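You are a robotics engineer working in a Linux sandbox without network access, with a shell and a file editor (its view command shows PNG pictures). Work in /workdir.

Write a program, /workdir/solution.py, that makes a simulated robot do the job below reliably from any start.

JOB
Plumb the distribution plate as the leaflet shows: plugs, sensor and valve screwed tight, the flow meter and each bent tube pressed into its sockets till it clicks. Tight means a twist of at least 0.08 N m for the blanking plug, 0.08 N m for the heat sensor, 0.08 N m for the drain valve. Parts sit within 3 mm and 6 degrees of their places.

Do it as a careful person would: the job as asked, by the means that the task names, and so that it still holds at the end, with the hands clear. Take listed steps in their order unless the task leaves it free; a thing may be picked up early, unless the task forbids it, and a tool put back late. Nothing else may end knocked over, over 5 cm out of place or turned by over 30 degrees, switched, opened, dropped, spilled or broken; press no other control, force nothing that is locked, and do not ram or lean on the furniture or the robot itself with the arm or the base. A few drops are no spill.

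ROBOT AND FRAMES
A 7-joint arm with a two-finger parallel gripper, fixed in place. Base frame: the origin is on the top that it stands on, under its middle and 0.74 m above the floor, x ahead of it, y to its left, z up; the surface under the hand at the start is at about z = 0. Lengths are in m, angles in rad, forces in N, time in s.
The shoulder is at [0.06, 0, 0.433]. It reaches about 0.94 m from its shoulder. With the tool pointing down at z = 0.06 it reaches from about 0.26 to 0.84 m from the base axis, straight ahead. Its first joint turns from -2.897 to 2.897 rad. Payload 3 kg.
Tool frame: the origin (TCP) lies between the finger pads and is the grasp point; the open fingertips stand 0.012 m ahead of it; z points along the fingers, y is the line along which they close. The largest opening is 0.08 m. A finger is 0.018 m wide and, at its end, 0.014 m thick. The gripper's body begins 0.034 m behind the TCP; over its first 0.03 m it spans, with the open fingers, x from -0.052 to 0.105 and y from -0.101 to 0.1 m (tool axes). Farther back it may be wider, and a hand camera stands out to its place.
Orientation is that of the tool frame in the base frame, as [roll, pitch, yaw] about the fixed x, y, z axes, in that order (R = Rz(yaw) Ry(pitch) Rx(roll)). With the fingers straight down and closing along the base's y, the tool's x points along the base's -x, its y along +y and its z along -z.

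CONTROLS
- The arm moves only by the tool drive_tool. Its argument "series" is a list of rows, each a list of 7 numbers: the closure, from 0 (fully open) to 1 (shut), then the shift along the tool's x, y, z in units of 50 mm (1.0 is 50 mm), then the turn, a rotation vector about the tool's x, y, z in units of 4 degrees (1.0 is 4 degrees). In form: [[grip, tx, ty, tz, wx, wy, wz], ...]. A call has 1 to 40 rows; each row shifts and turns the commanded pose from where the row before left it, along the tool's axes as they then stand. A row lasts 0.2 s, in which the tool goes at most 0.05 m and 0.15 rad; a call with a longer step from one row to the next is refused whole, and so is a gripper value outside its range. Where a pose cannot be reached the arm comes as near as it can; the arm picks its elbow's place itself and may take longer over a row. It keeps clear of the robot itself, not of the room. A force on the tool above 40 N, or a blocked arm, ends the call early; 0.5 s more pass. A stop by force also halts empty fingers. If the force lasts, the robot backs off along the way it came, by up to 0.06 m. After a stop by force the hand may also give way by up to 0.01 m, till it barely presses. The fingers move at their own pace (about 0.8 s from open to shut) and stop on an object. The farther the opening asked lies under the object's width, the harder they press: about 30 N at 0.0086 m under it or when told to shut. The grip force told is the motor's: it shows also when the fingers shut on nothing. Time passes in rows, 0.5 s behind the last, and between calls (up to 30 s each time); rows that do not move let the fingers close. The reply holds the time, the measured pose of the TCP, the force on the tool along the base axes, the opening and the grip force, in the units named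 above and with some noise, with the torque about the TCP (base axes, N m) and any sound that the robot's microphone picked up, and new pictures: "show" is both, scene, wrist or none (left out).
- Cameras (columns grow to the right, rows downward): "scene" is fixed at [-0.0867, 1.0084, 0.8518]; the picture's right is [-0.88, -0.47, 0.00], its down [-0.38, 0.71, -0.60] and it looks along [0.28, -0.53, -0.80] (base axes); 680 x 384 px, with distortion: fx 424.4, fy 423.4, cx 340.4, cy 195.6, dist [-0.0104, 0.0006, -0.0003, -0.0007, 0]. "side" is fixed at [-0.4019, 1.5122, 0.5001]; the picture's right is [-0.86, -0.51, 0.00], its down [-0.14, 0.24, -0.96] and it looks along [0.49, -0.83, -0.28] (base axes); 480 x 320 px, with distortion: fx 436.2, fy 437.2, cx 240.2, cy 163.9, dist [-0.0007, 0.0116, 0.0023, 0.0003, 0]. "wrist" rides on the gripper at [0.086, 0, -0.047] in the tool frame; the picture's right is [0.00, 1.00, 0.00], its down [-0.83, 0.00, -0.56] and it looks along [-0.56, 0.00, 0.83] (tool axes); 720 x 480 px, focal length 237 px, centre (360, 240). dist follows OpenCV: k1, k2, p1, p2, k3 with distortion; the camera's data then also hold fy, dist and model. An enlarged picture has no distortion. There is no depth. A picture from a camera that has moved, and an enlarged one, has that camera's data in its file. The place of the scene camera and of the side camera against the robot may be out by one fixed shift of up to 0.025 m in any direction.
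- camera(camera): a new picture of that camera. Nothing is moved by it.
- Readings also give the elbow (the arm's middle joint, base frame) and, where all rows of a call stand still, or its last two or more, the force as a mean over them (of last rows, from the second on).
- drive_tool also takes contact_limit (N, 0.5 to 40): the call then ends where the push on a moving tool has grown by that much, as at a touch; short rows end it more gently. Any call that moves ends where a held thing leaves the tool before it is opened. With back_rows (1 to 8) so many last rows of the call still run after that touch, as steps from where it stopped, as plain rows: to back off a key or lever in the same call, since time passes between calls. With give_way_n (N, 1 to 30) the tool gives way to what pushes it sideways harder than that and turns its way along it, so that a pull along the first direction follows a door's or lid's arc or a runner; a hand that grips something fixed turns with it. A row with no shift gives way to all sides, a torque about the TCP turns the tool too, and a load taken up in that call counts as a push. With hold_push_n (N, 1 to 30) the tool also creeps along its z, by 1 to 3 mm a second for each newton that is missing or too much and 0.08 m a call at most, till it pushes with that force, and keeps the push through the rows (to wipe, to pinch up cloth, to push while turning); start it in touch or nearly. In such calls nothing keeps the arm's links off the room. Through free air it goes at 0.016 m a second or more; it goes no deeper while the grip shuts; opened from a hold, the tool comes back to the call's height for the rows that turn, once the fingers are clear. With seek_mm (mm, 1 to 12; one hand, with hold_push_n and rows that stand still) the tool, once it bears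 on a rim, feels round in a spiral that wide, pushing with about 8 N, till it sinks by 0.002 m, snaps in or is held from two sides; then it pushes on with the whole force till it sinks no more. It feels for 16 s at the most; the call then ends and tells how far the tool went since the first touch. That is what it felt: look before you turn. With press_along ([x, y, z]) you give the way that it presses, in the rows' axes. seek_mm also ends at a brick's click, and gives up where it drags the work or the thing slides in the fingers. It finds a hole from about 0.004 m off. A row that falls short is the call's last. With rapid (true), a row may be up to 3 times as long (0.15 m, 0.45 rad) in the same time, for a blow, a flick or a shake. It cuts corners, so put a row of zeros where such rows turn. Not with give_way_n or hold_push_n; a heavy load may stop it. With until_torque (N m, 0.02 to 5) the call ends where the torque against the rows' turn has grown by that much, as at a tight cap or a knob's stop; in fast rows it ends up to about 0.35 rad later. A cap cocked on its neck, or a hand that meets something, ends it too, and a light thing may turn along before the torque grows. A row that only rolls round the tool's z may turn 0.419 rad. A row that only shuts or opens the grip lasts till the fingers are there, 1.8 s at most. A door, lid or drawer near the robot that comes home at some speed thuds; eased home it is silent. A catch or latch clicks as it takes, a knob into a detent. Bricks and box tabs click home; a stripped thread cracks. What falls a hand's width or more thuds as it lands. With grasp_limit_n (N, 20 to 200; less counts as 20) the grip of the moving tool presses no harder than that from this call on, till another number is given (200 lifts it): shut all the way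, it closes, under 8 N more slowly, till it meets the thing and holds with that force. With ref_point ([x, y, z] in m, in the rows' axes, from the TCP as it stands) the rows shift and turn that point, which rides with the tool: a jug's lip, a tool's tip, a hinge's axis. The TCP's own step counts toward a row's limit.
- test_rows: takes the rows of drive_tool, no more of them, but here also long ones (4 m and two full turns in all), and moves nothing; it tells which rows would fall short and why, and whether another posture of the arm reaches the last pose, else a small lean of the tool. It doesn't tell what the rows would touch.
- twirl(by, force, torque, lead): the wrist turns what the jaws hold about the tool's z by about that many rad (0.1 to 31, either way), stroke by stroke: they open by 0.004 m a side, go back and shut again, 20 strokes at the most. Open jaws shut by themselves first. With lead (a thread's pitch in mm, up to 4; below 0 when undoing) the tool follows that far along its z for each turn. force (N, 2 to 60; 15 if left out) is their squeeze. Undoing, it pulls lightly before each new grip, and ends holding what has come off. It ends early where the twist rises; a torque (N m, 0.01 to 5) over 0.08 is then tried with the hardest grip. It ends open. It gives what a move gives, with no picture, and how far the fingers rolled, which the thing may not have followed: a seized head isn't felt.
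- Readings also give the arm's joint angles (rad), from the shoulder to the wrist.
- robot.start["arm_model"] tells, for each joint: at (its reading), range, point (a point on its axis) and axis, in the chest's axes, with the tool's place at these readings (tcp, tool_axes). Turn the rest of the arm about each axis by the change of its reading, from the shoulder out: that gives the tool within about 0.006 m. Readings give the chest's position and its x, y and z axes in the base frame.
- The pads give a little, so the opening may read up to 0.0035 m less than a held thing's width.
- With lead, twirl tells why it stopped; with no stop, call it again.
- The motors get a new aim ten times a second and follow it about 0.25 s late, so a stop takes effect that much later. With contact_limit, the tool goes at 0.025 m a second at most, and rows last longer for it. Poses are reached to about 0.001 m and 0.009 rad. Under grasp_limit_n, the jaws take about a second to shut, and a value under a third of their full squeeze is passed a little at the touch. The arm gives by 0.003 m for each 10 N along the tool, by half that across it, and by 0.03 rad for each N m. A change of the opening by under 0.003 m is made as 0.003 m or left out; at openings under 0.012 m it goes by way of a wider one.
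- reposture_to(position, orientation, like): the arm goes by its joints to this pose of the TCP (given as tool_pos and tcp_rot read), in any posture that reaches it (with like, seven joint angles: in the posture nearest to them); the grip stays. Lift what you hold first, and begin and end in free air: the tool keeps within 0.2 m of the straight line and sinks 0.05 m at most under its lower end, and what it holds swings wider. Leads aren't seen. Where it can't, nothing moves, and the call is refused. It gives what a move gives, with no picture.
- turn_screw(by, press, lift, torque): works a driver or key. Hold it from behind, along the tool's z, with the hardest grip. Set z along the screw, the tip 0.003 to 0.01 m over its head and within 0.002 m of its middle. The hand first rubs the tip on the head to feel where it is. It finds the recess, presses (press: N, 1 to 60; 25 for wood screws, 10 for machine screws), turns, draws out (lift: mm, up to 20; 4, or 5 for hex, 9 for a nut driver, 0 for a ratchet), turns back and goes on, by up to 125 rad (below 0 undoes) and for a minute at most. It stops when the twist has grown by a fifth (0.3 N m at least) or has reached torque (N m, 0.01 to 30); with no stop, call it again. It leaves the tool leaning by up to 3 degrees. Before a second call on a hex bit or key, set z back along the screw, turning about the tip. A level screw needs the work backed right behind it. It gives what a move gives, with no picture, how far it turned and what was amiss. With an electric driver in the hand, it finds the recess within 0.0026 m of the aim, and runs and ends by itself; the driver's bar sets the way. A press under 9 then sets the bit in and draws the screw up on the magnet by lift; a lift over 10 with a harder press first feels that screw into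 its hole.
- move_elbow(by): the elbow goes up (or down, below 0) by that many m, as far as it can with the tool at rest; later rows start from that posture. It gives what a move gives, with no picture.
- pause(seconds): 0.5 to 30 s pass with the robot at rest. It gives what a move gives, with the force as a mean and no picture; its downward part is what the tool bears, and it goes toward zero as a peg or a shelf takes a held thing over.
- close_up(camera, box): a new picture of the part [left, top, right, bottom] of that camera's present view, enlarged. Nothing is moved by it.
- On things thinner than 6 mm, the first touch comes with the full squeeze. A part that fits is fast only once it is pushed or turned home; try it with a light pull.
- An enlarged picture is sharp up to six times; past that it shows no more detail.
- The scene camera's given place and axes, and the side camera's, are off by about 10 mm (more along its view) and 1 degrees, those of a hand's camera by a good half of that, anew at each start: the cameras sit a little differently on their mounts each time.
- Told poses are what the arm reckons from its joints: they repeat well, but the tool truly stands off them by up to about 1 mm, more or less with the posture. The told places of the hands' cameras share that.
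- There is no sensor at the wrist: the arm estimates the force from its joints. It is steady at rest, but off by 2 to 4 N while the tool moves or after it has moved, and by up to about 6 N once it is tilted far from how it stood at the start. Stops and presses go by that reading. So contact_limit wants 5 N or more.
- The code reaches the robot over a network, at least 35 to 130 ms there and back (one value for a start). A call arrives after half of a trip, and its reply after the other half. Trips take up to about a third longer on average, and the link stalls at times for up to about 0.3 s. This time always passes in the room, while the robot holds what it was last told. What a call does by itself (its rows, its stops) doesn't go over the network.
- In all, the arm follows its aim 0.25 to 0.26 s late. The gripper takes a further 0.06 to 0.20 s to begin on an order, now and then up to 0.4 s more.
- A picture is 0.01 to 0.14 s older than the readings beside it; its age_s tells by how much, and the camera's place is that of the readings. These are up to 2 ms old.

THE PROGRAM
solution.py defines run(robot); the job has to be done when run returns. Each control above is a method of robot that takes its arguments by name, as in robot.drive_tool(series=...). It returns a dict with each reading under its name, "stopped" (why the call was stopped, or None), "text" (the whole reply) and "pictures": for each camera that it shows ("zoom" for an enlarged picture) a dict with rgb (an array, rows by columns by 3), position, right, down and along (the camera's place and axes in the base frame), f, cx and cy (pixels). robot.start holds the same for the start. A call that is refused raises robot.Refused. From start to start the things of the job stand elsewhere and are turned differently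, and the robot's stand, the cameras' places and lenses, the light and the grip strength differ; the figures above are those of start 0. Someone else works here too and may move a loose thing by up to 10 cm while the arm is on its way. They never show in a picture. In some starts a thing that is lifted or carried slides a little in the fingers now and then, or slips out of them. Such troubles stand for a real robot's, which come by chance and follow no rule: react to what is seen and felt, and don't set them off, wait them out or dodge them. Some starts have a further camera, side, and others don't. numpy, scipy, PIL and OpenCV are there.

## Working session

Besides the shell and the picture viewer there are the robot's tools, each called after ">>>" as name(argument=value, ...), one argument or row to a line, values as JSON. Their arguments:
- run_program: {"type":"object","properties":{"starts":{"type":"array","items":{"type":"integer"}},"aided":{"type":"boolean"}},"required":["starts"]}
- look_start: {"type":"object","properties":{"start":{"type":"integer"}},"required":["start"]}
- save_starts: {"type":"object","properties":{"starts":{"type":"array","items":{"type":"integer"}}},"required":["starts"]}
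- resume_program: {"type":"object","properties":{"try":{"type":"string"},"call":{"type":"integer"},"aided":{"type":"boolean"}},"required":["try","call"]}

Start 0 reads:
t: 0.0
tool_pos: [0.3283, 0.3563, 0.2758]
tcp_rot: [-3.14, -0.002, 3.14]
ft_force: [0.0, 0.0, 0.0]
ft_torque: [0.0, 0.0, 0.0]
grip_width: 0.0801
gripper_force: 0.0
joint angles: [0.901, -0.033, 0.024, 2.569, 0.002, 0.607, 0.925]
elbow: [0.1029, 0.058, 0.752]
chest position: [0.0001, -0.0001, 0.4331]
chest axes: [[1.0, 0.0004, 0.0], [-0.0004, 1.0, 0.0], [0.0, 0.0, 1.0]]
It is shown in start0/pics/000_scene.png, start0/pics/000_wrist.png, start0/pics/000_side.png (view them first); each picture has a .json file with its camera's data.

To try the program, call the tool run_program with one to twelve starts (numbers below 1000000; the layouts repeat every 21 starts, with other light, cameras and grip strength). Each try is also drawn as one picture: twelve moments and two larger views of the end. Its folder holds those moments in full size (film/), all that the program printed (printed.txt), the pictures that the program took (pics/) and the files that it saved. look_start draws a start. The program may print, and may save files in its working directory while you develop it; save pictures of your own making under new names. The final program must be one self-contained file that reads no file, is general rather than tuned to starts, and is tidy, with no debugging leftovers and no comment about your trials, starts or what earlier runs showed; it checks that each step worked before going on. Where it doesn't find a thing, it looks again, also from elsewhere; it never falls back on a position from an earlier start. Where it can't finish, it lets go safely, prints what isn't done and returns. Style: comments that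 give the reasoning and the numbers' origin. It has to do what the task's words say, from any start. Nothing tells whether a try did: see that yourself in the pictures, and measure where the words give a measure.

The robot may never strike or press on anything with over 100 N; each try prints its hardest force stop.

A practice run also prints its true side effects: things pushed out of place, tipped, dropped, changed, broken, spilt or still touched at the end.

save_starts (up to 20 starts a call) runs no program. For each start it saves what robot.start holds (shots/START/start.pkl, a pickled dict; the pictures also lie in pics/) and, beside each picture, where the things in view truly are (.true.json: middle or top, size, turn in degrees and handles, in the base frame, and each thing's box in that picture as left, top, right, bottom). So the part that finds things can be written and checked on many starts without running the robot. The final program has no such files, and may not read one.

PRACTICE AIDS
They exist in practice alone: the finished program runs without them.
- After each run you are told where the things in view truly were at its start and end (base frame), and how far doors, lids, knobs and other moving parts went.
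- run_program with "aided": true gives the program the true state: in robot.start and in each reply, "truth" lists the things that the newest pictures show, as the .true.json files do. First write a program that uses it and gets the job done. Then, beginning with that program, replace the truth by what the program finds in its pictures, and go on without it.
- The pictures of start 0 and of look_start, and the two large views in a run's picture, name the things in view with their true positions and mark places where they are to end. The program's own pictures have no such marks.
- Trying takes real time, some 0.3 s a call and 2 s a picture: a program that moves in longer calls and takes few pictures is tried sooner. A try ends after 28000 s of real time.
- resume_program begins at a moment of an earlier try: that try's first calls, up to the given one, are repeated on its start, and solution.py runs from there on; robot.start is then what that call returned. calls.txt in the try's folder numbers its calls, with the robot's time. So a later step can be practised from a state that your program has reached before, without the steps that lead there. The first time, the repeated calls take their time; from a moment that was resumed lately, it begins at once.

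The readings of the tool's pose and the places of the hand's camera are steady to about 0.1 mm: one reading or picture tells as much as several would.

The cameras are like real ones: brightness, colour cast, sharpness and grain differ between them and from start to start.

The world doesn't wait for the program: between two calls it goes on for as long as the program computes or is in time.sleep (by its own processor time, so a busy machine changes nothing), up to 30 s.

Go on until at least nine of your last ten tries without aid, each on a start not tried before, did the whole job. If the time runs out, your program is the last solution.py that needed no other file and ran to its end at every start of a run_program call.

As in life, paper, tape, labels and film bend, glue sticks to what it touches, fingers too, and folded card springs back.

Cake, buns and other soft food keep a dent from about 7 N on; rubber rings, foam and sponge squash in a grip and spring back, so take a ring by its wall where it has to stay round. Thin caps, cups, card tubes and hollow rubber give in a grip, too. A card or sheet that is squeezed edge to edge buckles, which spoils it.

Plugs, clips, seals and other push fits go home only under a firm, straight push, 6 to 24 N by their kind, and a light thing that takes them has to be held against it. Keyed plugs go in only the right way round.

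```bash
cd /workdir; ls -laR . | head -50; for f in start0/pics/*.json; do echo $f; cat $f; echo; done; nproc; free -g; python3 -V
```

```text
.:
total 16
drwxr-xr-x  4 agent agent 4096 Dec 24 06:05 .
drwxr-xr-x 22 root  root  4096 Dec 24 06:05 ..
drwxr-xr-x  2 agent agent 4096 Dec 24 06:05 pics
drwxr-xr-x  3 agent agent 4096 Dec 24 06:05 start0

./pics:
total 8
drwxr-xr-x 2 agent agent 4096 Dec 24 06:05 .
drwxr-xr-x 4 agent agent 4096 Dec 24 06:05 ..

./start0:
total 12
drwxr-xr-x 3 agent agent 4096 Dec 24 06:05 .
drwxr-xr-x 4 agent agent 4096 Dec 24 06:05 ..
drwxr-xr-x 2 agent agent 4096 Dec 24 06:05 pics

./start0/pics:
total 1092
drwxr-xr-x 2 agent agent   4096 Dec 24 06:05 .
drwxr-xr-x 3 agent agent   4096 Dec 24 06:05 ..
-rw-r--r-- 1 agent agent    280 Jan  1  1970 000_scene.json
-rw-r--r-- 1 agent agent 417916 Jan  1  1970 000_scene.png
-rw-r--r-- 1 agent agent    278 Jan  1  1970 000_side.json
-rw-r--r-- 1 agent agent 214331 Jan  1  1970 000_side.png
-rw-r--r-- 1 agent agent    194 Jan  1  1970 000_wrist.json
-rw-r--r-- 1 agent agent 456906 Jan  1  1970 000_wrist.png
start0/pics/000_scene.json
{"position": [-0.0867, 1.0084, 0.8518], "right": [-0.8808, -0.4736, 0.0], "down": [-0.3797, 0.7061, -0.5977], "along": [0.2831, -0.5264, -0.8017], "f": 424.4, "cx": 340.4, "cy": 195.6, "fy": 423.4, "dist": [-0.0104, 0.0006, -0.0003, -0.0007, 0], "model": "radial", "age_s": 0.077}
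start0/pics/000_side.json
{"position": [-0.4019, 1.5122, 0.5001], "right": [-0.8624, -0.5062, 0.0], "down": [-0.1407, 0.2397, -0.9606], "along": [0.4863, -0.8284, -0.2779], "f": 436.2, "cx": 240.2, "cy": 163.9, "fy": 437.2, "dist": [-0.0007, 0.0116, 0.0023, 0.0003, 0], "model": "radial", "age_s": 0.056}
start0/pics/000_wrist.json
{"position": [0.2433, 0.358, 0.3231], "right": [0.0015, 1.0, -0.0002], "down": [0.828, -0.0011, 0.5607], "along": [0.5607, -0.0011, -0.828], "f": 236.6, "cx": 360.0, "cy": 240.0, "age_s": 0.013}
2
               total        used        free      shared  buff/cache   available
Mem:               3           0           3           0           0           3
Swap:              0           0           0
Python 3.13.15
```

View /workdir/start0/pics/000_scene.png

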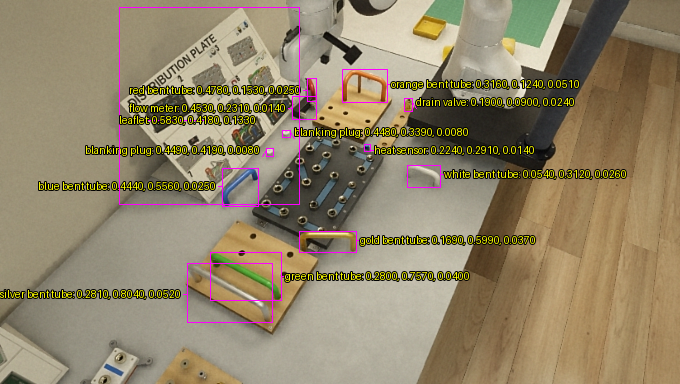

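View /workdir/start0/pics/000_wrist.png

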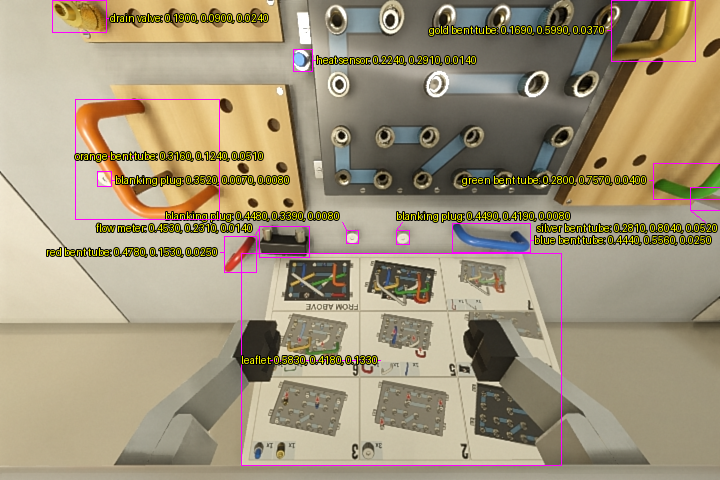

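View /workdir/start0/pics/000_side.png

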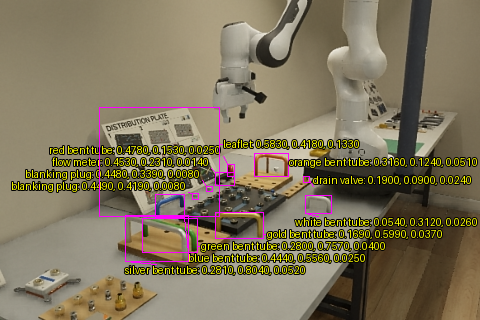

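>>> save_starts(
  starts=[0,1,2,3,4,5,6,7,8,9,10,11,12,13,14,15,16,17,18,19],
)

```text
shots/0: start.pkl, pics/000_scene.true.json, pics/000_wrist.true.json, pics/000_side.true.json
shots/1: start.pkl, pics/000_scene.true.json, pics/000_wrist.true.json, pics/000_side.true.json
shots/2: start.pkl, pics/000_scene.true.json, pics/000_wrist.true.json, pics/000_side.true.json
shots/3: start.pkl, pics/000_scene.true.json, pics/000_wrist.true.json, pics/000_side.true.json
shots/4: start.pkl, pics/000_scene.true.json, pics/000_wrist.true.json, pics/000_side.true.json
shots/5: start.pkl, pics/000_scene.true.json, pics/000_wrist.true.json, pics/000_side.true.json
shots/6: start.pkl, pics/000_scene.true.json, pics/000_wrist.true.json, pics/000_side.true.json
shots/7: start.pkl, pics/000_scene.true.json, pics/000_wrist.true.json, pics/000_side.true.json
shots/8: start.pkl, pics/000_scene.true.json, pics/000_wrist.true.json, pics/000_side.true.json
shots/9: start.pkl, pics/000_scene.true.json, pics/000_wrist.true.json, pics/000_side.true.json
shots/10: start.pkl, pics/000_scene.true.json, pics/000_wrist.true.json, pics/000_side.true.json
shots/11: start.pkl, pics/000_scene.true.json, pics/000_wrist.true.json, pics/000_side.true.json
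shots/12: start.pkl, pics/000_scene.true.json, pics/000_wrist.true.json, pics/000_side.true.json
shots/13: start.pkl, pics/000_scene.true.json, pics/000_wrist.true.json, pics/000_side.true.json
shots/14: start.pkl, pics/000_scene.true.json, pics/000_wrist.true.json, pics/000_side.true.json
shots/15: start.pkl, pics/000_scene.true.json, pics/000_wrist.true.json, pics/000_side.true.json
shots/16: start.pkl, pics/000_scene.true.json, pics/000_wrist.true.json, pics/000_side.true.json
shots/17: start.pkl, pics/000_scene.true.json, pics/000_wrist.true.json, pics/000_side.true.json
shots/18: start.pkl, pics/000_scene.true.json, pics/000_wrist.true.json, pics/000_side.true.json
shots/19: start.pkl, pics/000_scene.true.json, pics/000_wrist.true.json, pics/000_side.true.json
```

>>> look_start(
  start=1,
)

```text
t: 0.0
tool_pos: [0.1614, 0.5105, 0.3357]
tcp_rot: [-3.137, -0.004, 3.135]
ft_force: [0.0, 0.0, 0.0]
ft_torque: [0.0, 0.0, 0.0]
grip_width: 0.08
gripper_force: 0.0
joint angles: [1.375, 0.045, 0.0, 2.278, 0.003, 0.824, 1.379]
elbow: [0.0792, 0.0951, 0.7449]
chest position: [-0.0, -0.0001, 0.4329]
chest axes: [[1.0, 0.0, 0.0], [0.0, 1.0, 0.0], [0.0, 0.0, 1.0]]
pictures: runs/002_start1/pics/000_scene.png, runs/002_start1/pics/000_wrist.png, runs/002_start1/pics/000_side.png
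```

```bash
cd /workdir; ls shots/0 shots/0/pics; cat shots/0/pics/000_scene.true.json; echo; python3 -c "
import pickle
d=pickle.load(open('shots/0/start.pkl','rb'))
for k,v in d.items():
    if k!='pictures': print(k,':',v)
    else:
        for c,p in v.items(): print(c,{a:(b if a!='rgb' else b.shape) for a,b in p.items()})
"; pip list 2>/dev/null
```

```text
shots/0:
pics
start.pkl

shots/0/pics:
000_scene.json
000_scene.png
000_scene.true.json
000_side.json
000_side.png
000_side.true.json
000_wrist.json
000_wrist.png
000_wrist.true.json
{"time_s": 0.0, "things": [{"name": "blanking plug", "centre": [0.449, 0.419, 0.008], "size": [0.019, 0.019, 0.016], "yaw": -161.0, "tilt": 0, "foot_top_z": [0.0, 0.016], "box": [266, 148, 273, 156]}, {"name": "blanking plug", "centre": [0.448, 0.339, 0.008], "size": [0.019, 0.019, 0.016], "yaw": -145.0, "tilt": 0, "foot_top_z": [0.0, 0.016], "box": [282, 130, 290, 137]}, {"name": "blanking plug", "centre": [0.352, 0.007, 0.008], "size": [0.019, 0.019, 0.016], "yaw": 16.0, "tilt": 0, "foot_top_z": [0.0, 0.016]}, {"name": "heat sensor", "centre": [0.224, 0.291, 0.014], "size": [0.018, 0.018, 0.029], "yaw": 17.0, "tilt": 0, "foot_top_z": [0.0, 0.029], "box": [364, 144, 370, 151]}, {"name": "drain valve", "centre": [0.19, 0.09, 0.024], "size": [0.021, 0.021, 0.038], "yaw": 90.0, "tilt": 0, "foot_top_z": [0.005, 0.043], "box": [404, 98, 412, 111]}, {"name": "flow meter", "centre": [0.453, 0.231, 0.014], "size": [0.072, 0.028, 0.042], "yaw": 86.0, "tilt": 90, "foot_top_z": [0.0, 0.028], "box": [292, 96, 316, 119]}, {"name": "red bent tube", "centre": [0.478, 0.153, 0.025], "size": [0.068, 0.014, 0.049], "yaw": -45.0, "tilt": 0, "foot_top_z": [0.0, 0.049], "box": [307, 78, 316, 101]}, {"name": "white bent tube", "centre": [0.054, 0.312,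 0.026], "size": [0.068, 0.068, 0.052], "yaw": 137.0, "tilt": 0, "foot_top_z": [0.0, 0.052], "box": [407, 165, 440, 187]}, {"name": "blue bent tube", "centre": [0.444, 0.556, 0.025], "size": [0.014, 0.118, 0.049], "yaw": -9.0, "tilt": 0, "foot_top_z": [0.0, 0.049], "box": [222, 168, 258, 206]}, {"name": "gold bent tube", "centre": [0.169, 0.599, 0.037], "size": [0.121, 0.069, 0.073], "yaw": 1.0, "tilt": 0, "foot_top_z": [0.0, 0.073], "box": [299, 231, 356, 252]}, {"name": "green bent tube", "centre": [0.28, 0.757, 0.04], "size": [0.171, 0.069, 0.073], "yaw": -18.0, "tilt": 0, "foot_top_z": [0.004, 0.077], "box": [210, 252, 281, 300]}, {"name": "orange bent tube", "centre": [0.316, 0.124, 0.051], "size": [0.07, 0.12, 0.093], "yaw": -90.0, "tilt": 0, "foot_top_z": [0.004, 0.097], "box": [342, 69, 387, 102]}, {"name": "silver bent tube", "centre": [0.281, 0.804, 0.052], "size": [0.17, 0.119, 0.096], "yaw": 34.0, "tilt": 0, "foot_top_z": [0.004, 0.1], "box": [187, 263, 272, 322]}, {"name": "leaflet", "centre": [0.583, 0.418, 0.133], "size": [0.42, 0.193, 0.265], "yaw": -90.0, "tilt": 0, "foot_top_z": [0.0, 0.265], "box": [119, 7, 299, 204]}]}
stopped : None
text : t: 0.0
tool_pos: [0.3283, 0.3563, 0.2758]
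tcp_rot: [-3.14, -0.002, 3.14]
ft_force: [0.0, 0.0, 0.0]
ft_torque: [0.0, 0.0, 0.0]
grip_width: 0.0801
gripper_force: 0.0
joint angles: [0.901, -0.033, 0.024, 2.569, 0.002, 0.607, 0.925]
elbow: [0.1029, 0.058, 0.752]
chest position: [0.0001, -0.0001, 0.4331]
chest axes: [[1.0, 0.0004, 0.0], [-0.0004, 1.0, 0.0], [0.0, 0.0, 1.0]]
t : 0.0
tool_pos : [0.3283, 0.3563, 0.2758]
tcp_rot : [-3.14, -0.002, 3.14]
ft_force : [0.0, 0.0, 0.0]
ft_torque : [0.0, 0.0, 0.0]
grip_width : 0.0801
gripper_force : 0.0
joint angles : [0.901, -0.033, 0.024, 2.569, 0.002, 0.607, 0.925]
elbow : [0.1029, 0.058, 0.752]
chest position : [0.0001, -0.0001, 0.4331]
chest axes : [[1.0, 0.0004, 0.0], [-0.0004, 1.0, 0.0], [0.0, 0.0, 1.0]]
scene {'position': array([-0.0867,  1.0084,  0.8518]), 'right': array([-0.8808, -0.4736,  0.    ]), 'down': array([-0.3797,  0.7061, -0.5977]), 'along': array([ 0.2831, -0.5264, -0.8017]), 'f': 424.4, 'cx': 340.4, 'cy': 195.6, 'fy': 423.4, 'dist': array([-0.0104,  0.0006, -0.0003, -0.0007,  0.    ]), 'model': 'radial', 'age_s': 0.077, 'rgb': (384, 680, 3)}
wrist {'position': array([0.2433, 0.358 , 0.3231]), 'right': array([ 1.5e-03,  1.0e+00, -2.0e-04]), 'down': array([ 0.828 , -0.0011,  0.5607]), 'along': array([ 0.5607, -0.0011, -0.828 ]), 'f': 236.6, 'cx': 360.0, 'cy': 240.0, 'age_s': 0.013, 'rgb': (480, 720, 3)}
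side {'position': array([-0.4019,  1.5122,  0.5001]), 'right': array([-0.8624, -0.5062,  0.    ]), 'down': array([-0.1407,  0.2397, -0.9606]), 'along': array([ 0.4863, -0.8284, -0.2779]), 'f': 436.2, 'cx': 240.2, 'cy': 163.9, 'fy': 437.2, 'dist': array([-0.0007,  0.0116,  0.0023,  0.0003,  0.    ]), 'model': 'radial', 'age_s': 0.056, 'rgb': (320, 480, 3)}
arm_model : {'at': [0.90129, -0.03264, 0.02374, 2.56878, 0.00244, 0.60737, 0.92485], 'range': [[-2.86234, 2.86234], [-1.72788, 1.72788], [-2.86234, 2.86234], [0.10472, 3.03687], [-2.86234, 2.86234], [-0.57596, 3.12414], [-3.64774, 2.07694]], 'point': [[0.06, 0.0, 0.0], [0.06, 0.0, 0.0], [0.0536, -0.0081, 0.3159], [0.1032, 0.0578, 0.3186], [0.2757, 0.2863, 0.0498], [0.2757, 0.2863, 0.0498], [0.3287, 0.3564, -0.0574]], 'axis': [[0.0, 0.0, 1.0], [-0.7841, 0.6206, 0.0], [-0.0202, -0.0256, 0.9995], [-0.7986, 0.6018, -0.0008], [0.343, 0.4541, -0.8223], [-0.7974, 0.6035, 0.0006], [-0.0017, -0.0011, -1.0]], 'slides': [False, False, False, False, False, False, False], 'tcp': [0.3285, 0.3563, -0.1574], 'tool_axes': [[-1.0, 0.0019, 0.0017], [0.0019, 1.0, -0.0011], [-0.0017, -0.0011, -1.0]]}
```

View /workdir/runs/002_start1/pics/000_scene.png

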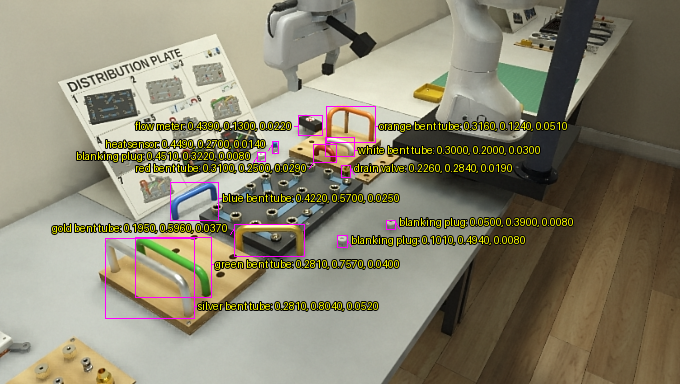

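View /workdir/runs/002_start1/pics/000_wrist.png

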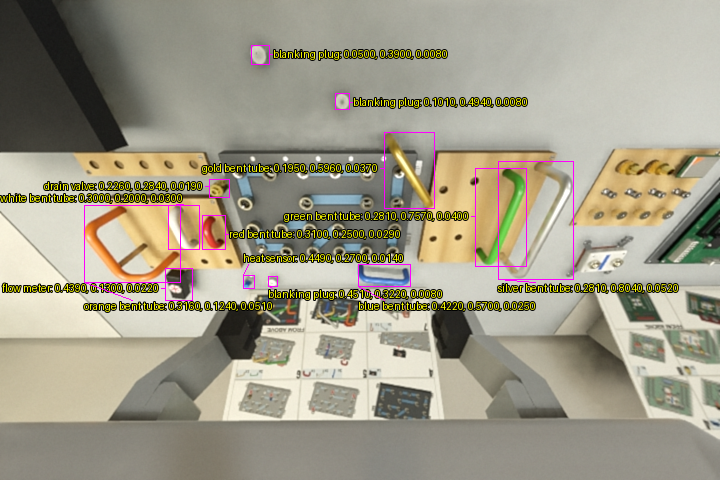

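>>> save_starts(
  starts=[20,21,22,23,24,25,26,27,28,29,30,31,32,33,34,35,36,37,38,39],
)

```text
shots/20: start.pkl, pics/000_scene.true.json, pics/000_wrist.true.json, pics/000_side.true.json
shots/21: start.pkl, pics/000_scene.true.json, pics/000_wrist.true.json, pics/000_side.true.json
shots/22: start.pkl, pics/000_scene.true.json, pics/000_wrist.true.json, pics/000_side.true.json
shots/23: start.pkl, pics/000_scene.true.json, pics/000_wrist.true.json, pics/000_side.true.json
shots/24: start.pkl, pics/000_scene.true.json, pics/000_wrist.true.json, pics/000_side.true.json
shots/25: start.pkl, pics/000_scene.true.json, pics/000_wrist.true.json, pics/000_side.true.json
shots/26: start.pkl, pics/000_scene.true.json, pics/000_wrist.true.json, pics/000_side.true.json
shots/27: start.pkl, pics/000_scene.true.json, pics/000_wrist.true.json, pics/000_side.true.json
shots/28: start.pkl, pics/000_scene.true.json, pics/000_wrist.true.json, pics/000_side.true.json
shots/29: start.pkl, pics/000_scene.true.json, pics/000_wrist.true.json, pics/000_side.true.json
shots/30: start.pkl, pics/000_scene.true.json, pics/000_wrist.true.json, pics/000_side.true.json
shots/31: start.pkl, pics/000_scene.true.json, pics/000_wrist.true.json, pics/000_side.true.json
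shots/32: start.pkl, pics/000_scene.true.json, pics/000_wrist.true.json, pics/000_side.true.json
shots/33: start.pkl, pics/000_scene.true.json, pics/000_wrist.true.json, pics/000_side.true.json
shots/34: start.pkl, pics/000_scene.true.json, pics/000_wrist.true.json, pics/000_side.true.json
shots/35: start.pkl, pics/000_scene.true.json, pics/000_wrist.true.json, pics/000_side.true.json
shots/36: start.pkl, pics/000_scene.true.json, pics/000_wrist.true.json, pics/000_side.true.json
shots/37: start.pkl, pics/000_scene.true.json, pics/000_wrist.true.json, pics/000_side.true.json
shots/38: start.pkl, pics/000_scene.true.json, pics/000_wrist.true.json, pics/000_side.true.json
shots/39: start.pkl, pics/000_scene.true.json, pics/000_wrist.true.json, pics/000_side.true.json
```

```bash
cd /workdir; cat > tab.py <<'E'
import json,glob,pickle,sys
for s in range(int(sys.argv[1]),int(sys.argv[2])):
    d=pickle.load(open(f'shots/{s}/start.pkl','rb'))
    th={}
    for f in glob.glob(f'shots/{s}/pics/*.true.json'):
        for t in json.load(open(f))['things']:
            th[(t['name'],tuple(t['centre']))]=t
    print('== start',s,d['tool_pos'],d['tcp_rot'],list(d['pictures']),'wf',d['pictures']['wrist']['f'],d['pictures']['scene']['position'])
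    for k in sorted(th):
        t=th[k]; print('  %-18s'%t['name'],t['centre'],t['size'],'yaw',t['yaw'],'tilt',t['tilt'],t['foot_top_z'],{a:b for a,b in t.items() if a not in('name','centre','size','yaw','tilt','foot_top_z','box')} or '')
E
python3 tab.py 0 11
```

```text
== start 0 [0.3283, 0.3563, 0.2758] [-3.14, -0.002, 3.14] ['scene', 'wrist', 'side'] wf 236.6 [-0.0867  1.0084  0.8518]
  blanking plug      [0.352, 0.007, 0.008] [0.019, 0.019, 0.016] yaw 16.0 tilt 0 [0.0, 0.016] 
  blanking plug      [0.448, 0.339, 0.008] [0.019, 0.019, 0.016] yaw -145.0 tilt 0 [0.0, 0.016] 
  blanking plug      [0.449, 0.419, 0.008] [0.019, 0.019, 0.016] yaw -161.0 tilt 0 [0.0, 0.016] 
  blue bent tube     [0.444, 0.556, 0.025] [0.014, 0.118, 0.049] yaw -9.0 tilt 0 [0.0, 0.049] 
  drain valve        [0.19, 0.09, 0.024] [0.021, 0.021, 0.038] yaw 90.0 tilt 0 [0.005, 0.043] 
  flow meter         [0.453, 0.231, 0.014] [0.072, 0.028, 0.042] yaw 86.0 tilt 90 [0.0, 0.028] 
  gold bent tube     [0.169, 0.599, 0.037] [0.121, 0.069, 0.073] yaw 1.0 tilt 0 [0.0, 0.073] 
  green bent tube    [0.28, 0.757, 0.04] [0.171, 0.069, 0.073] yaw -18.0 tilt 0 [0.004, 0.077] 
  heat sensor        [0.224, 0.291, 0.014] [0.018, 0.018, 0.029] yaw 17.0 tilt 0 [0.0, 0.029] 
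  leaflet            [0.583, 0.418, 0.133] [0.42, 0.193, 0.265] yaw -90.0 tilt 0 [0.0, 0.265] 
  orange bent tube   [0.316, 0.124, 0.051] [0.07, 0.12, 0.093] yaw -90.0 tilt 0 [0.004, 0.097] 
  red bent tube      [0.478, 0.153, 0.025] [0.068, 0.014, 0.049] yaw -45.0 tilt 0 [0.0, 0.049] 
  silver bent tube   [0.281, 0.804, 0.052] [0.17, 0.119, 0.096] yaw 34.0 tilt 0 [0.004, 0.1] 
  white bent tube    [0.054, 0.312, 0.026] [0.068, 0.068, 0.052] yaw 137.0 tilt 0 [0.0, 0.052] 
== start 1 [0.1614, 0.5105, 0.3357] [-3.137, -0.004, 3.135] ['scene', 'wrist', 'side'] wf 236.6 [-0.2918  1.1751  0.624 ]
  blanking plug      [0.05, 0.39, 0.008] [0.019, 0.019, 0.016] yaw 41.0 tilt 0 [0.0, 0.016] 
  blanking plug      [0.101, 0.494, 0.008] [0.019, 0.019, 0.016] yaw 131.0 tilt 0 [0.0, 0.016] 
  blanking plug      [0.451, 0.322, 0.008] [0.019, 0.019, 0.016] yaw -56.0 tilt 0 [0.0, 0.016] 
  blue bent tube     [0.422, 0.57, 0.025] [0.014, 0.118, 0.049] yaw -7.0 tilt 0 [0.0, 0.049] 
  drain valve        [0.226, 0.284, 0.019] [0.021, 0.021, 0.038] yaw -118.0 tilt 0 [0.0, 0.038] 
  flow meter         [0.439, 0.13, 0.022] [0.072, 0.028, 0.042] yaw 166.0 tilt 2 [0.0, 0.044] 
  gold bent tube     [0.195, 0.596, 0.037] [0.121, 0.069, 0.073] yaw -171.0 tilt 0 [0.0, 0.073] 
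  green bent tube    [0.281, 0.757, 0.04] [0.171, 0.069, 0.073] yaw -18.0 tilt 0 [0.004, 0.077] 
  heat sensor        [0.449, 0.27, 0.014] [0.018, 0.018, 0.029] yaw -168.0 tilt 0 [0.0, 0.029] 
  orange bent tube   [0.316, 0.124, 0.051] [0.07, 0.12, 0.093] yaw -90.0 tilt 0 [0.004, 0.097] 
  red bent tube      [0.31, 0.25, 0.029] [0.068, 0.014, 0.049] yaw 0.0 tilt 0 [0.004, 0.053] 
  silver bent tube   [0.281, 0.804, 0.052] [0.17, 0.119, 0.096] yaw 34.0 tilt 0 [0.004, 0.1] 
  white bent tube    [0.3, 0.2, 0.03] [0.068, 0.068, 0.052] yaw -45.0 tilt 0 [0.004, 0.056] 
== start 2 [0.2128, 0.3731, 0.3359] [-3.14, 0.0, -3.14] ['scene', 'wrist', 'side'] wf 236.6 [0.5828 0.7682 0.9119]
  blanking plug      [0.26, -0.219, 0.008] [0.019, 0.019, 0.016] yaw 70.0 tilt 0 [0.0, 0.016] 
  blanking plug      [0.284, 0.101, 0.008] [0.019, 0.019, 0.016] yaw 139.0 tilt 0 [0.0, 0.016] 
  blanking plug      [0.356, 0.04, 0.008] [0.019, 0.019, 0.016] yaw -29.0 tilt 0 [0.0, 0.016] 
  blue bent tube     [0.665, 0.269, 0.029] [0.014, 0.118, 0.049] yaw -135.0 tilt 0 [0.004, 0.053] 
  drain valve        [0.198, -0.071, 0.024] [0.021, 0.021, 0.038] yaw 45.0 tilt 0 [0.005, 0.043] 
  flow meter         [0.463, -0.176, 0.014] [0.072, 0.028, 0.042] yaw -162.0 tilt 90 [0.0, 0.028] 
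  gold bent tube     [0.55, 0.275, 0.037] [0.121, 0.069, 0.073] yaw 144.0 tilt 0 [0.0, 0.073] 
  green bent tube    [0.647, 0.086, 0.036] [0.171, 0.069, 0.073] yaw -143.0 tilt 0 [0.0, 0.073] 
  heat sensor        [0.226, -0.042, 0.02] [0.018, 0.018, 0.029] yaw 45.0 tilt 0 [0.005, 0.034] 
  orange bent tube   [0.311, -0.136, 0.051] [0.07, 0.12, 0.093] yaw -135.0 tilt 0 [0.004, 0.097] 
  red bent tube      [0.366, 0.258, 0.025] [0.068, 0.014, 0.049] yaw 88.0 tilt 0 [0.0, 0.049] 
  silver bent tube   [0.767, 0.369, 0.052] [0.17, 0.119, 0.096] yaw -11.0 tilt 0 [0.004, 0.1] 
  white bent tube    [0.52, -0.054, 0.026] [0.068, 0.068, 0.052] yaw 177.0 tilt 0 [0.0, 0.052] 
== start 3 [0.4574, 0.1627, 0.2947] [3.142, 0.002, 3.141] ['scene', 'wrist', 'side'] wf 236.6 [0.0136 1.0674 0.8623]
  blanking plug      [0.111, 0.326, 0.008] [0.019, 0.019, 0.016] yaw -39.0 tilt 0 [0.0, 0.016] 
  blanking plug      [0.19, 0.17, 0.013] [0.019, 0.019, 0.016] yaw 90.0 tilt 0 [0.005, 0.021] 
  blanking plug      [0.483, 0.181, 0.008] [0.019, 0.019, 0.016] yaw -37.0 tilt 0 [0.0, 0.016] 
  blue bent tube     [0.28, 0.66, 0.029] [0.014, 0.118, 0.049] yaw -90.0 tilt 0 [0.004, 0.053] 
  drain valve        [0.128, 0.477, 0.019] [0.021, 0.021, 0.038] yaw 87.0 tilt 0 [0.0, 0.038] 
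  flow meter         [0.453, 0.049, 0.021] [0.072, 0.028, 0.042] yaw -141.0 tilt 0 [0.0, 0.042] 
  gold bent tube     [0.272, 0.709, 0.041] [0.121, 0.069, 0.073] yaw -27.0 tilt 0 [0.004, 0.077] 
  green bent tube    [0.281, 0.757, 0.04] [0.171, 0.069, 0.073] yaw -18.0 tilt 0 [0.004, 0.077] 
  heat sensor        [0.407, 0.32, 0.014] [0.018, 0.018, 0.029] yaw 39.0 tilt 0 [0.0, 0.029] 
  leaflet            [0.576, 0.444, 0.133] [0.42, 0.193, 0.265] yaw -91.0 tilt 0 [0.0, 0.265] 
  orange bent tube   [0.316, 0.124, 0.051] [0.07, 0.12, 0.093] yaw -90.0 tilt 0 [0.004, 0.097] 
  red bent tube      [0.242, 0.261, 0.025] [0.068, 0.014, 0.049] yaw 75.0 tilt 0 [0.0, 0.049] 
  silver bent tube   [0.281, 0.804, 0.052] [0.17, 0.119, 0.096] yaw 34.0 tilt 0 [0.004, 0.1] 
  white bent tube    [0.404, 0.402, 0.026] [0.068, 0.068, 0.052] yaw 62.0 tilt 0 [0.0, 0.052] 
== start 4 [0.4951, 0.2616, 0.2636] [-3.141, 0.0, 3.141] ['scene', 'wrist', 'side'] wf 236.6 [-0.1313  0.9898  0.7235]
  blanking plug      [0.085, 0.408, 0.008] [0.019, 0.019, 0.016] yaw 18.0 tilt 0 [0.0, 0.016] 
  blanking plug      [0.406, 0.299, 0.008] [0.019, 0.019, 0.016] yaw 88.0 tilt 0 [0.0, 0.016] 
  blanking plug      [0.443, 0.149, 0.008] [0.019, 0.019, 0.016] yaw -84.0 tilt 0 [0.0, 0.016] 
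  blue bent tube     [0.259, 0.517, 0.028] [0.014, 0.118, 0.049] yaw -88.0 tilt 3 [0.0, 0.056] 
  drain valve        [0.19, -0.01, 0.024] [0.021, 0.021, 0.038] yaw 90.0 tilt 0 [0.005, 0.043] 
  flow meter         [0.427, 0.374, 0.021] [0.072, 0.028, 0.042] yaw 153.0 tilt 0 [0.0, 0.042] 
  gold bent tube     [0.272, 0.609, 0.041] [0.121, 0.069, 0.073] yaw -27.0 tilt 0 [0.004, 0.077] 
  green bent tube    [0.28, 0.657, 0.04] [0.171, 0.069, 0.073] yaw -18.0 tilt 0 [0.004, 0.077] 
  heat sensor        [0.458, 0.113, 0.014] [0.018, 0.018, 0.029] yaw 0.0 tilt 0 [0.0, 0.029] 
  leaflet            [0.581, 0.366, 0.133] [0.42, 0.193, 0.265] yaw -90.0 tilt 0 [0.0, 0.265] 
  orange bent tube   [0.316, 0.024, 0.051] [0.07, 0.12, 0.093] yaw -90.0 tilt 0 [0.004, 0.097] 
  red bent tube      [0.126, 0.297, 0.025] [0.068, 0.014, 0.049] yaw -72.0 tilt 0 [0.0, 0.049] 
  silver bent tube   [0.281, 0.704, 0.052] [0.17, 0.119, 0.096] yaw 34.0 tilt 0 [0.004, 0.1] 
  white bent tube    [0.403, 0.23, 0.026] [0.068, 0.068, 0.052] yaw -174.0 tilt 0 [0.0, 0.052] 
== start 5 [0.1937, -0.5123, 0.3544] [3.142, 0.0, 3.141] ['scene', 'wrist', 'side'] wf 236.6 [1.149  0.148  0.7119]
  blanking plug      [0.074, -0.225, 0.008] [0.019, 0.019, 0.016] yaw -176.0 tilt 0 [0.0, 0.016] 
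  blanking plug      [0.251, -0.14, 0.008] [0.019, 0.019, 0.016] yaw 165.0 tilt 0 [0.0, 0.016] 
  blanking plug      [0.31, -0.112, 0.008] [0.019, 0.019, 0.016] yaw -145.0 tilt 0 [0.0, 0.016] 
  blue bent tube     [0.66, -0.28, 0.029] [0.014, 0.118, 0.049] yaw 180.0 tilt 0 [0.004, 0.053] 
  drain valve        [0.165, -0.497, 0.019] [0.021, 0.021, 0.038] yaw 16.0 tilt 0 [0.0, 0.038] 
  flow meter         [0.536, -0.42, 0.021] [0.072, 0.028, 0.042] yaw 19.0 tilt 0 [0.0, 0.042] 
  gold bent tube     [0.709, -0.272, 0.041] [0.121, 0.069, 0.073] yaw -117.0 tilt 0 [0.004, 0.077] 
  green bent tube    [0.757, -0.281, 0.04] [0.171, 0.069, 0.073] yaw -108.0 tilt 0 [0.004, 0.077] 
  heat sensor        [0.376, -0.078, 0.014] [0.018, 0.018, 0.029] yaw -29.0 tilt 0 [0.0, 0.029] 
  leaflet            [0.455, -0.574, 0.133] [0.42, 0.193, 0.265] yaw -180.0 tilt 0 [0.0, 0.265] 
  orange bent tube   [0.351, -0.411, 0.034] [0.07, 0.12, 0.093] yaw 89.0 tilt 56 [-0.039, 0.107] 
  red bent tube      [0.215, -0.482, 0.025] [0.068, 0.014, 0.049] yaw 72.0 tilt 0 [0.0, 0.049] 
  silver bent tube   [0.804, -0.281, 0.052] [0.17, 0.119, 0.096] yaw -56.0 tilt 0 [0.004, 0.1] 
  white bent tube    [0.2, -0.3, 0.03] [0.068, 0.068, 0.052] yaw -135.0 tilt 0 [0.004, 0.056] 
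== start 6 [0.1913, 0.4459, 0.299] [3.141, 0.0, 3.141] ['scene', 'wrist', 'side'] wf 236.6 [-0.1414  1.3941  0.9982]
  blanking plug      [0.232, 0.189, 0.008] [0.019, 0.019, 0.016] yaw 73.0 tilt 0 [0.0, 0.016] 
  blanking plug      [0.346, 0.279, 0.009] [0.019, 0.019, 0.016] yaw 179.0 tilt 90 [-0.002, 0.021] 
  blanking plug      [0.41, 0.463, 0.008] [0.019, 0.019, 0.016] yaw 42.0 tilt 0 [0.0, 0.016] 
  blue bent tube     [0.12, 0.6, 0.025] [0.014, 0.118, 0.049] yaw 166.0 tilt 0 [0.0, 0.049] 
  drain valve        [0.503, 0.053, 0.019] [0.021, 0.021, 0.038] yaw -53.0 tilt 0 [0.0, 0.038] 
  flow meter         [0.419, 0.309, 0.014] [0.072, 0.028, 0.042] yaw 170.0 tilt 90 [0.0, 0.028] 
  gold bent tube     [0.272, 0.709, 0.041] [0.121, 0.069, 0.073] yaw -27.0 tilt 0 [0.004, 0.077] 
  green bent tube    [0.281, 0.757, 0.04] [0.171, 0.069, 0.073] yaw -18.0 tilt 0 [0.004, 0.077] 
  heat sensor        [0.465, 0.131, 0.014] [0.018, 0.018, 0.029] yaw 106.0 tilt 0 [0.0, 0.029] 
  leaflet            [0.582, 0.509, 0.133] [0.42, 0.193, 0.265] yaw -90.0 tilt 0 [0.0, 0.265] 
  orange bent tube   [0.316, 0.124, 0.051] [0.07, 0.12, 0.093] yaw -90.0 tilt 0 [0.004, 0.097] 
  red bent tube      [0.476, 0.194, 0.025] [0.068, 0.014, 0.049] yaw 4.0 tilt 0 [0.0, 0.049] 
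  silver bent tube   [0.281, 0.804, 0.052] [0.17, 0.119, 0.096] yaw 34.0 tilt 0 [0.004, 0.1] 
  white bent tube    [0.147, 0.321, 0.026] [0.068, 0.068, 0.052] yaw 63.0 tilt 0 [0.0, 0.052] 
== start 7 [0.2069, 0.3625, 0.2637] [-3.142, 0.0, 3.141] ['scene', 'wrist', 'side'] wf 236.6 [0.5776 0.8464 0.7622]
  blanking plug      [0.193, -0.336, 0.008] [0.019, 0.019, 0.016] yaw -112.0 tilt 0 [0.0, 0.016] 
  blanking plug      [0.427, -0.143, 0.008] [0.019, 0.019, 0.016] yaw 66.0 tilt 0 [0.0, 0.016] 
  blanking plug      [0.574, -0.019, 0.008] [0.019, 0.019, 0.016] yaw 115.0 tilt 0 [0.0, 0.016] 
  blue bent tube     [0.594, 0.198, 0.029] [0.014, 0.118, 0.049] yaw -135.0 tilt 0 [0.004, 0.053] 
  drain valve        [0.206, -0.112, 0.019] [0.021, 0.021, 0.038] yaw 11.0 tilt 0 [0.0, 0.038] 
  flow meter         [0.202, 0.215, 0.021] [0.072, 0.028, 0.042] yaw -111.0 tilt 0 [0.0, 0.042] 
  gold bent tube     [0.623, 0.237, 0.041] [0.121, 0.069, 0.073] yaw -72.0 tilt 0 [0.004, 0.077] 
  green bent tube    [0.663, 0.266, 0.04] [0.171, 0.069, 0.073] yaw -63.0 tilt 0 [0.004, 0.077] 
  heat sensor        [0.309, 0.116, 0.014] [0.018, 0.018, 0.029] yaw -29.0 tilt 0 [0.0, 0.029] 
  orange bent tube   [0.24, -0.207, 0.051] [0.07, 0.12, 0.093] yaw -135.0 tilt 0 [0.004, 0.097] 
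  red bent tube      [0.357, 0.204, 0.025] [0.068, 0.014, 0.049] yaw -69.0 tilt 0 [0.0, 0.049] 
  silver bent tube   [0.697, 0.298, 0.052] [0.17, 0.119, 0.096] yaw -11.0 tilt 0 [0.004, 0.1] 
  white bent tube    [0.366, -0.245, 0.026] [0.068, 0.068, 0.052] yaw -151.0 tilt 0 [0.0, 0.052] 
== start 8 [0.512, 0.0228, 0.2938] [-3.141, 0.002, 3.138] ['scene', 'wrist', 'side'] wf 236.6 [0.5999 0.7296 0.9015]
  blanking plug      [0.323, 0.077, 0.01] [0.019, 0.019, 0.016] yaw -158.0 tilt 65 [-0.005, 0.024] 
  blanking plug      [0.363, -0.257, 0.008] [0.019, 0.019, 0.016] yaw 29.0 tilt 0 [0.0, 0.016] 
  blanking plug      [0.392, 0.015, 0.008] [0.019, 0.019, 0.016] yaw 172.0 tilt 0 [0.0, 0.016] 
  blue bent tube     [0.665, 0.269, 0.029] [0.014, 0.118, 0.049] yaw -135.0 tilt 0 [0.004, 0.053] 
  drain valve        [0.246, 0.127, 0.019] [0.021, 0.021, 0.038] yaw -173.0 tilt 0 [0.0, 0.038] 
  flow meter         [0.455, -0.189, 0.021] [0.072, 0.028, 0.042] yaw -144.0 tilt 0 [0.0, 0.042] 
  gold bent tube     [0.694, 0.308, 0.041] [0.121, 0.069, 0.073] yaw -72.0 tilt 0 [0.004, 0.077] 
  green bent tube    [0.734, 0.336, 0.04] [0.171, 0.069, 0.073] yaw -63.0 tilt 0 [0.004, 0.077] 
  heat sensor        [0.248, -0.204, 0.014] [0.018, 0.018, 0.029] yaw 100.0 tilt 0 [0.0, 0.029] 
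  leaflet            [0.728, -0.079, 0.133] [0.42, 0.193, 0.265] yaw -135.0 tilt 0 [0.0, 0.265] 
  orange bent tube   [0.311, -0.136, 0.051] [0.07, 0.12, 0.093] yaw -135.0 tilt 0 [0.004, 0.097] 
  red bent tube      [0.52, -0.058, 0.025] [0.068, 0.014, 0.049] yaw 63.0 tilt 0 [0.0, 0.049] 
  silver bent tube   [0.767, 0.369, 0.052] [0.17, 0.119, 0.096] yaw -11.0 tilt 0 [0.004, 0.1] 
  white bent tube    [0.383, 0.201, 0.026] [0.068, 0.068, 0.052] yaw -23.0 tilt 0 [0.0, 0.052] 
== start 9 [-0.002, 0.4713, 0.3019] [3.14, -0.002, -3.14] ['scene', 'wrist', 'side'] wf 236.6 [-0.0755  1.1379  0.7832]
  blanking plug      [0.106, 0.465, 0.008] [0.019, 0.019, 0.016] yaw 30.0 tilt 0 [0.0, 0.016] 
  blanking plug      [0.319, 0.023, 0.008] [0.019, 0.019, 0.016] yaw 60.0 tilt 0 [0.0, 0.016] 
  blanking plug      [0.393, 0.292, 0.008] [0.019, 0.019, 0.016] yaw 120.0 tilt 0 [0.0, 0.016] 
  blue bent tube     [0.414, 0.492, 0.025] [0.014, 0.118, 0.049] yaw -36.0 tilt 0 [0.0, 0.049] 
  drain valve        [0.469, 0.199, 0.019] [0.021, 0.021, 0.038] yaw -130.0 tilt 0 [0.0, 0.038] 
  flow meter         [0.452, 0.099, 0.014] [0.072, 0.028, 0.042] yaw -102.0 tilt 90 [0.0, 0.028] 
  gold bent tube     [0.162, 0.583, 0.04] [0.121, 0.069, 0.073] yaw -163.0 tilt 3 [-0.001, 0.08] 
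  green bent tube    [0.281, 0.757, 0.04] [0.171, 0.069, 0.073] yaw -18.0 tilt 0 [0.004, 0.077] 
  heat sensor        [0.143, 0.337, 0.014] [0.018, 0.018, 0.029] yaw -141.0 tilt 0 [0.0, 0.029] 
  orange bent tube   [0.316, 0.124, 0.051] [0.07, 0.12, 0.093] yaw -90.0 tilt 0 [0.004, 0.097] 
  red bent tube      [0.436, 0.309, 0.025] [0.068, 0.014, 0.049] yaw -105.0 tilt 0 [0.0, 0.049] 
  silver bent tube   [0.281, 0.804, 0.052] [0.17, 0.119, 0.096] yaw 34.0 tilt 0 [0.004, 0.1] 
  white bent tube    [0.3, 0.2, 0.03] [0.068, 0.068, 0.052] yaw -45.0 tilt 0 [0.004, 0.056] 
== start 10 [0.4794, -0.0753, 0.3159] [3.141, 0.0, -3.142] ['scene', 'wrist', 'side'] wf 236.6 [1.1237 0.2164 0.7385]
  blanking plug      [0.235, -0.114, 0.008] [0.019, 0.019, 0.016] yaw 98.0 tilt 0 [0.0, 0.016] 
  blanking plug      [0.382, -0.04, 0.008] [0.019, 0.019, 0.016] yaw 25.0 tilt 0 [0.0, 0.016] 
  blanking plug      [0.527, -0.102, 0.008] [0.019, 0.019, 0.016] yaw 154.0 tilt 0 [0.0, 0.016] 
  blue bent tube     [0.66, -0.28, 0.029] [0.014, 0.118, 0.049] yaw 180.0 tilt 0 [0.004, 0.053] 
  drain valve        [0.09, -0.19, 0.024] [0.021, 0.021, 0.038] yaw 0.0 tilt 0 [0.005, 0.043] 
  flow meter         [0.177, -0.446, 0.014] [0.072, 0.028, 0.042] yaw 4.0 tilt 90 [0.0, 0.028] 
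  gold bent tube     [0.579, -0.372, 0.037] [0.121, 0.069, 0.073] yaw 180.0 tilt 0 [0.0, 0.073] 
  green bent tube    [0.757, -0.281, 0.04] [0.171, 0.069, 0.073] yaw -108.0 tilt 0 [0.004, 0.077] 
  heat sensor        [0.13, -0.19, 0.02] [0.018, 0.018, 0.029] yaw 0.0 tilt 0 [0.005, 0.034] 
  orange bent tube   [0.398, -0.127, 0.029] [0.07, 0.12, 0.093] yaw 47.0 tilt 77 [-0.028, 0.085] 
  red bent tube      [0.085, -0.403, 0.025] [0.068, 0.014, 0.049] yaw -39.0 tilt 0 [0.0, 0.049] 
  silver bent tube   [0.804, -0.281, 0.052] [0.17, 0.119, 0.096] yaw -56.0 tilt 0 [0.004, 0.1] 
  white bent tube    [0.402, -0.414, 0.026] [0.068, 0.068, 0.052] yaw -69.0 tilt 0 [0.0, 0.052] 
```

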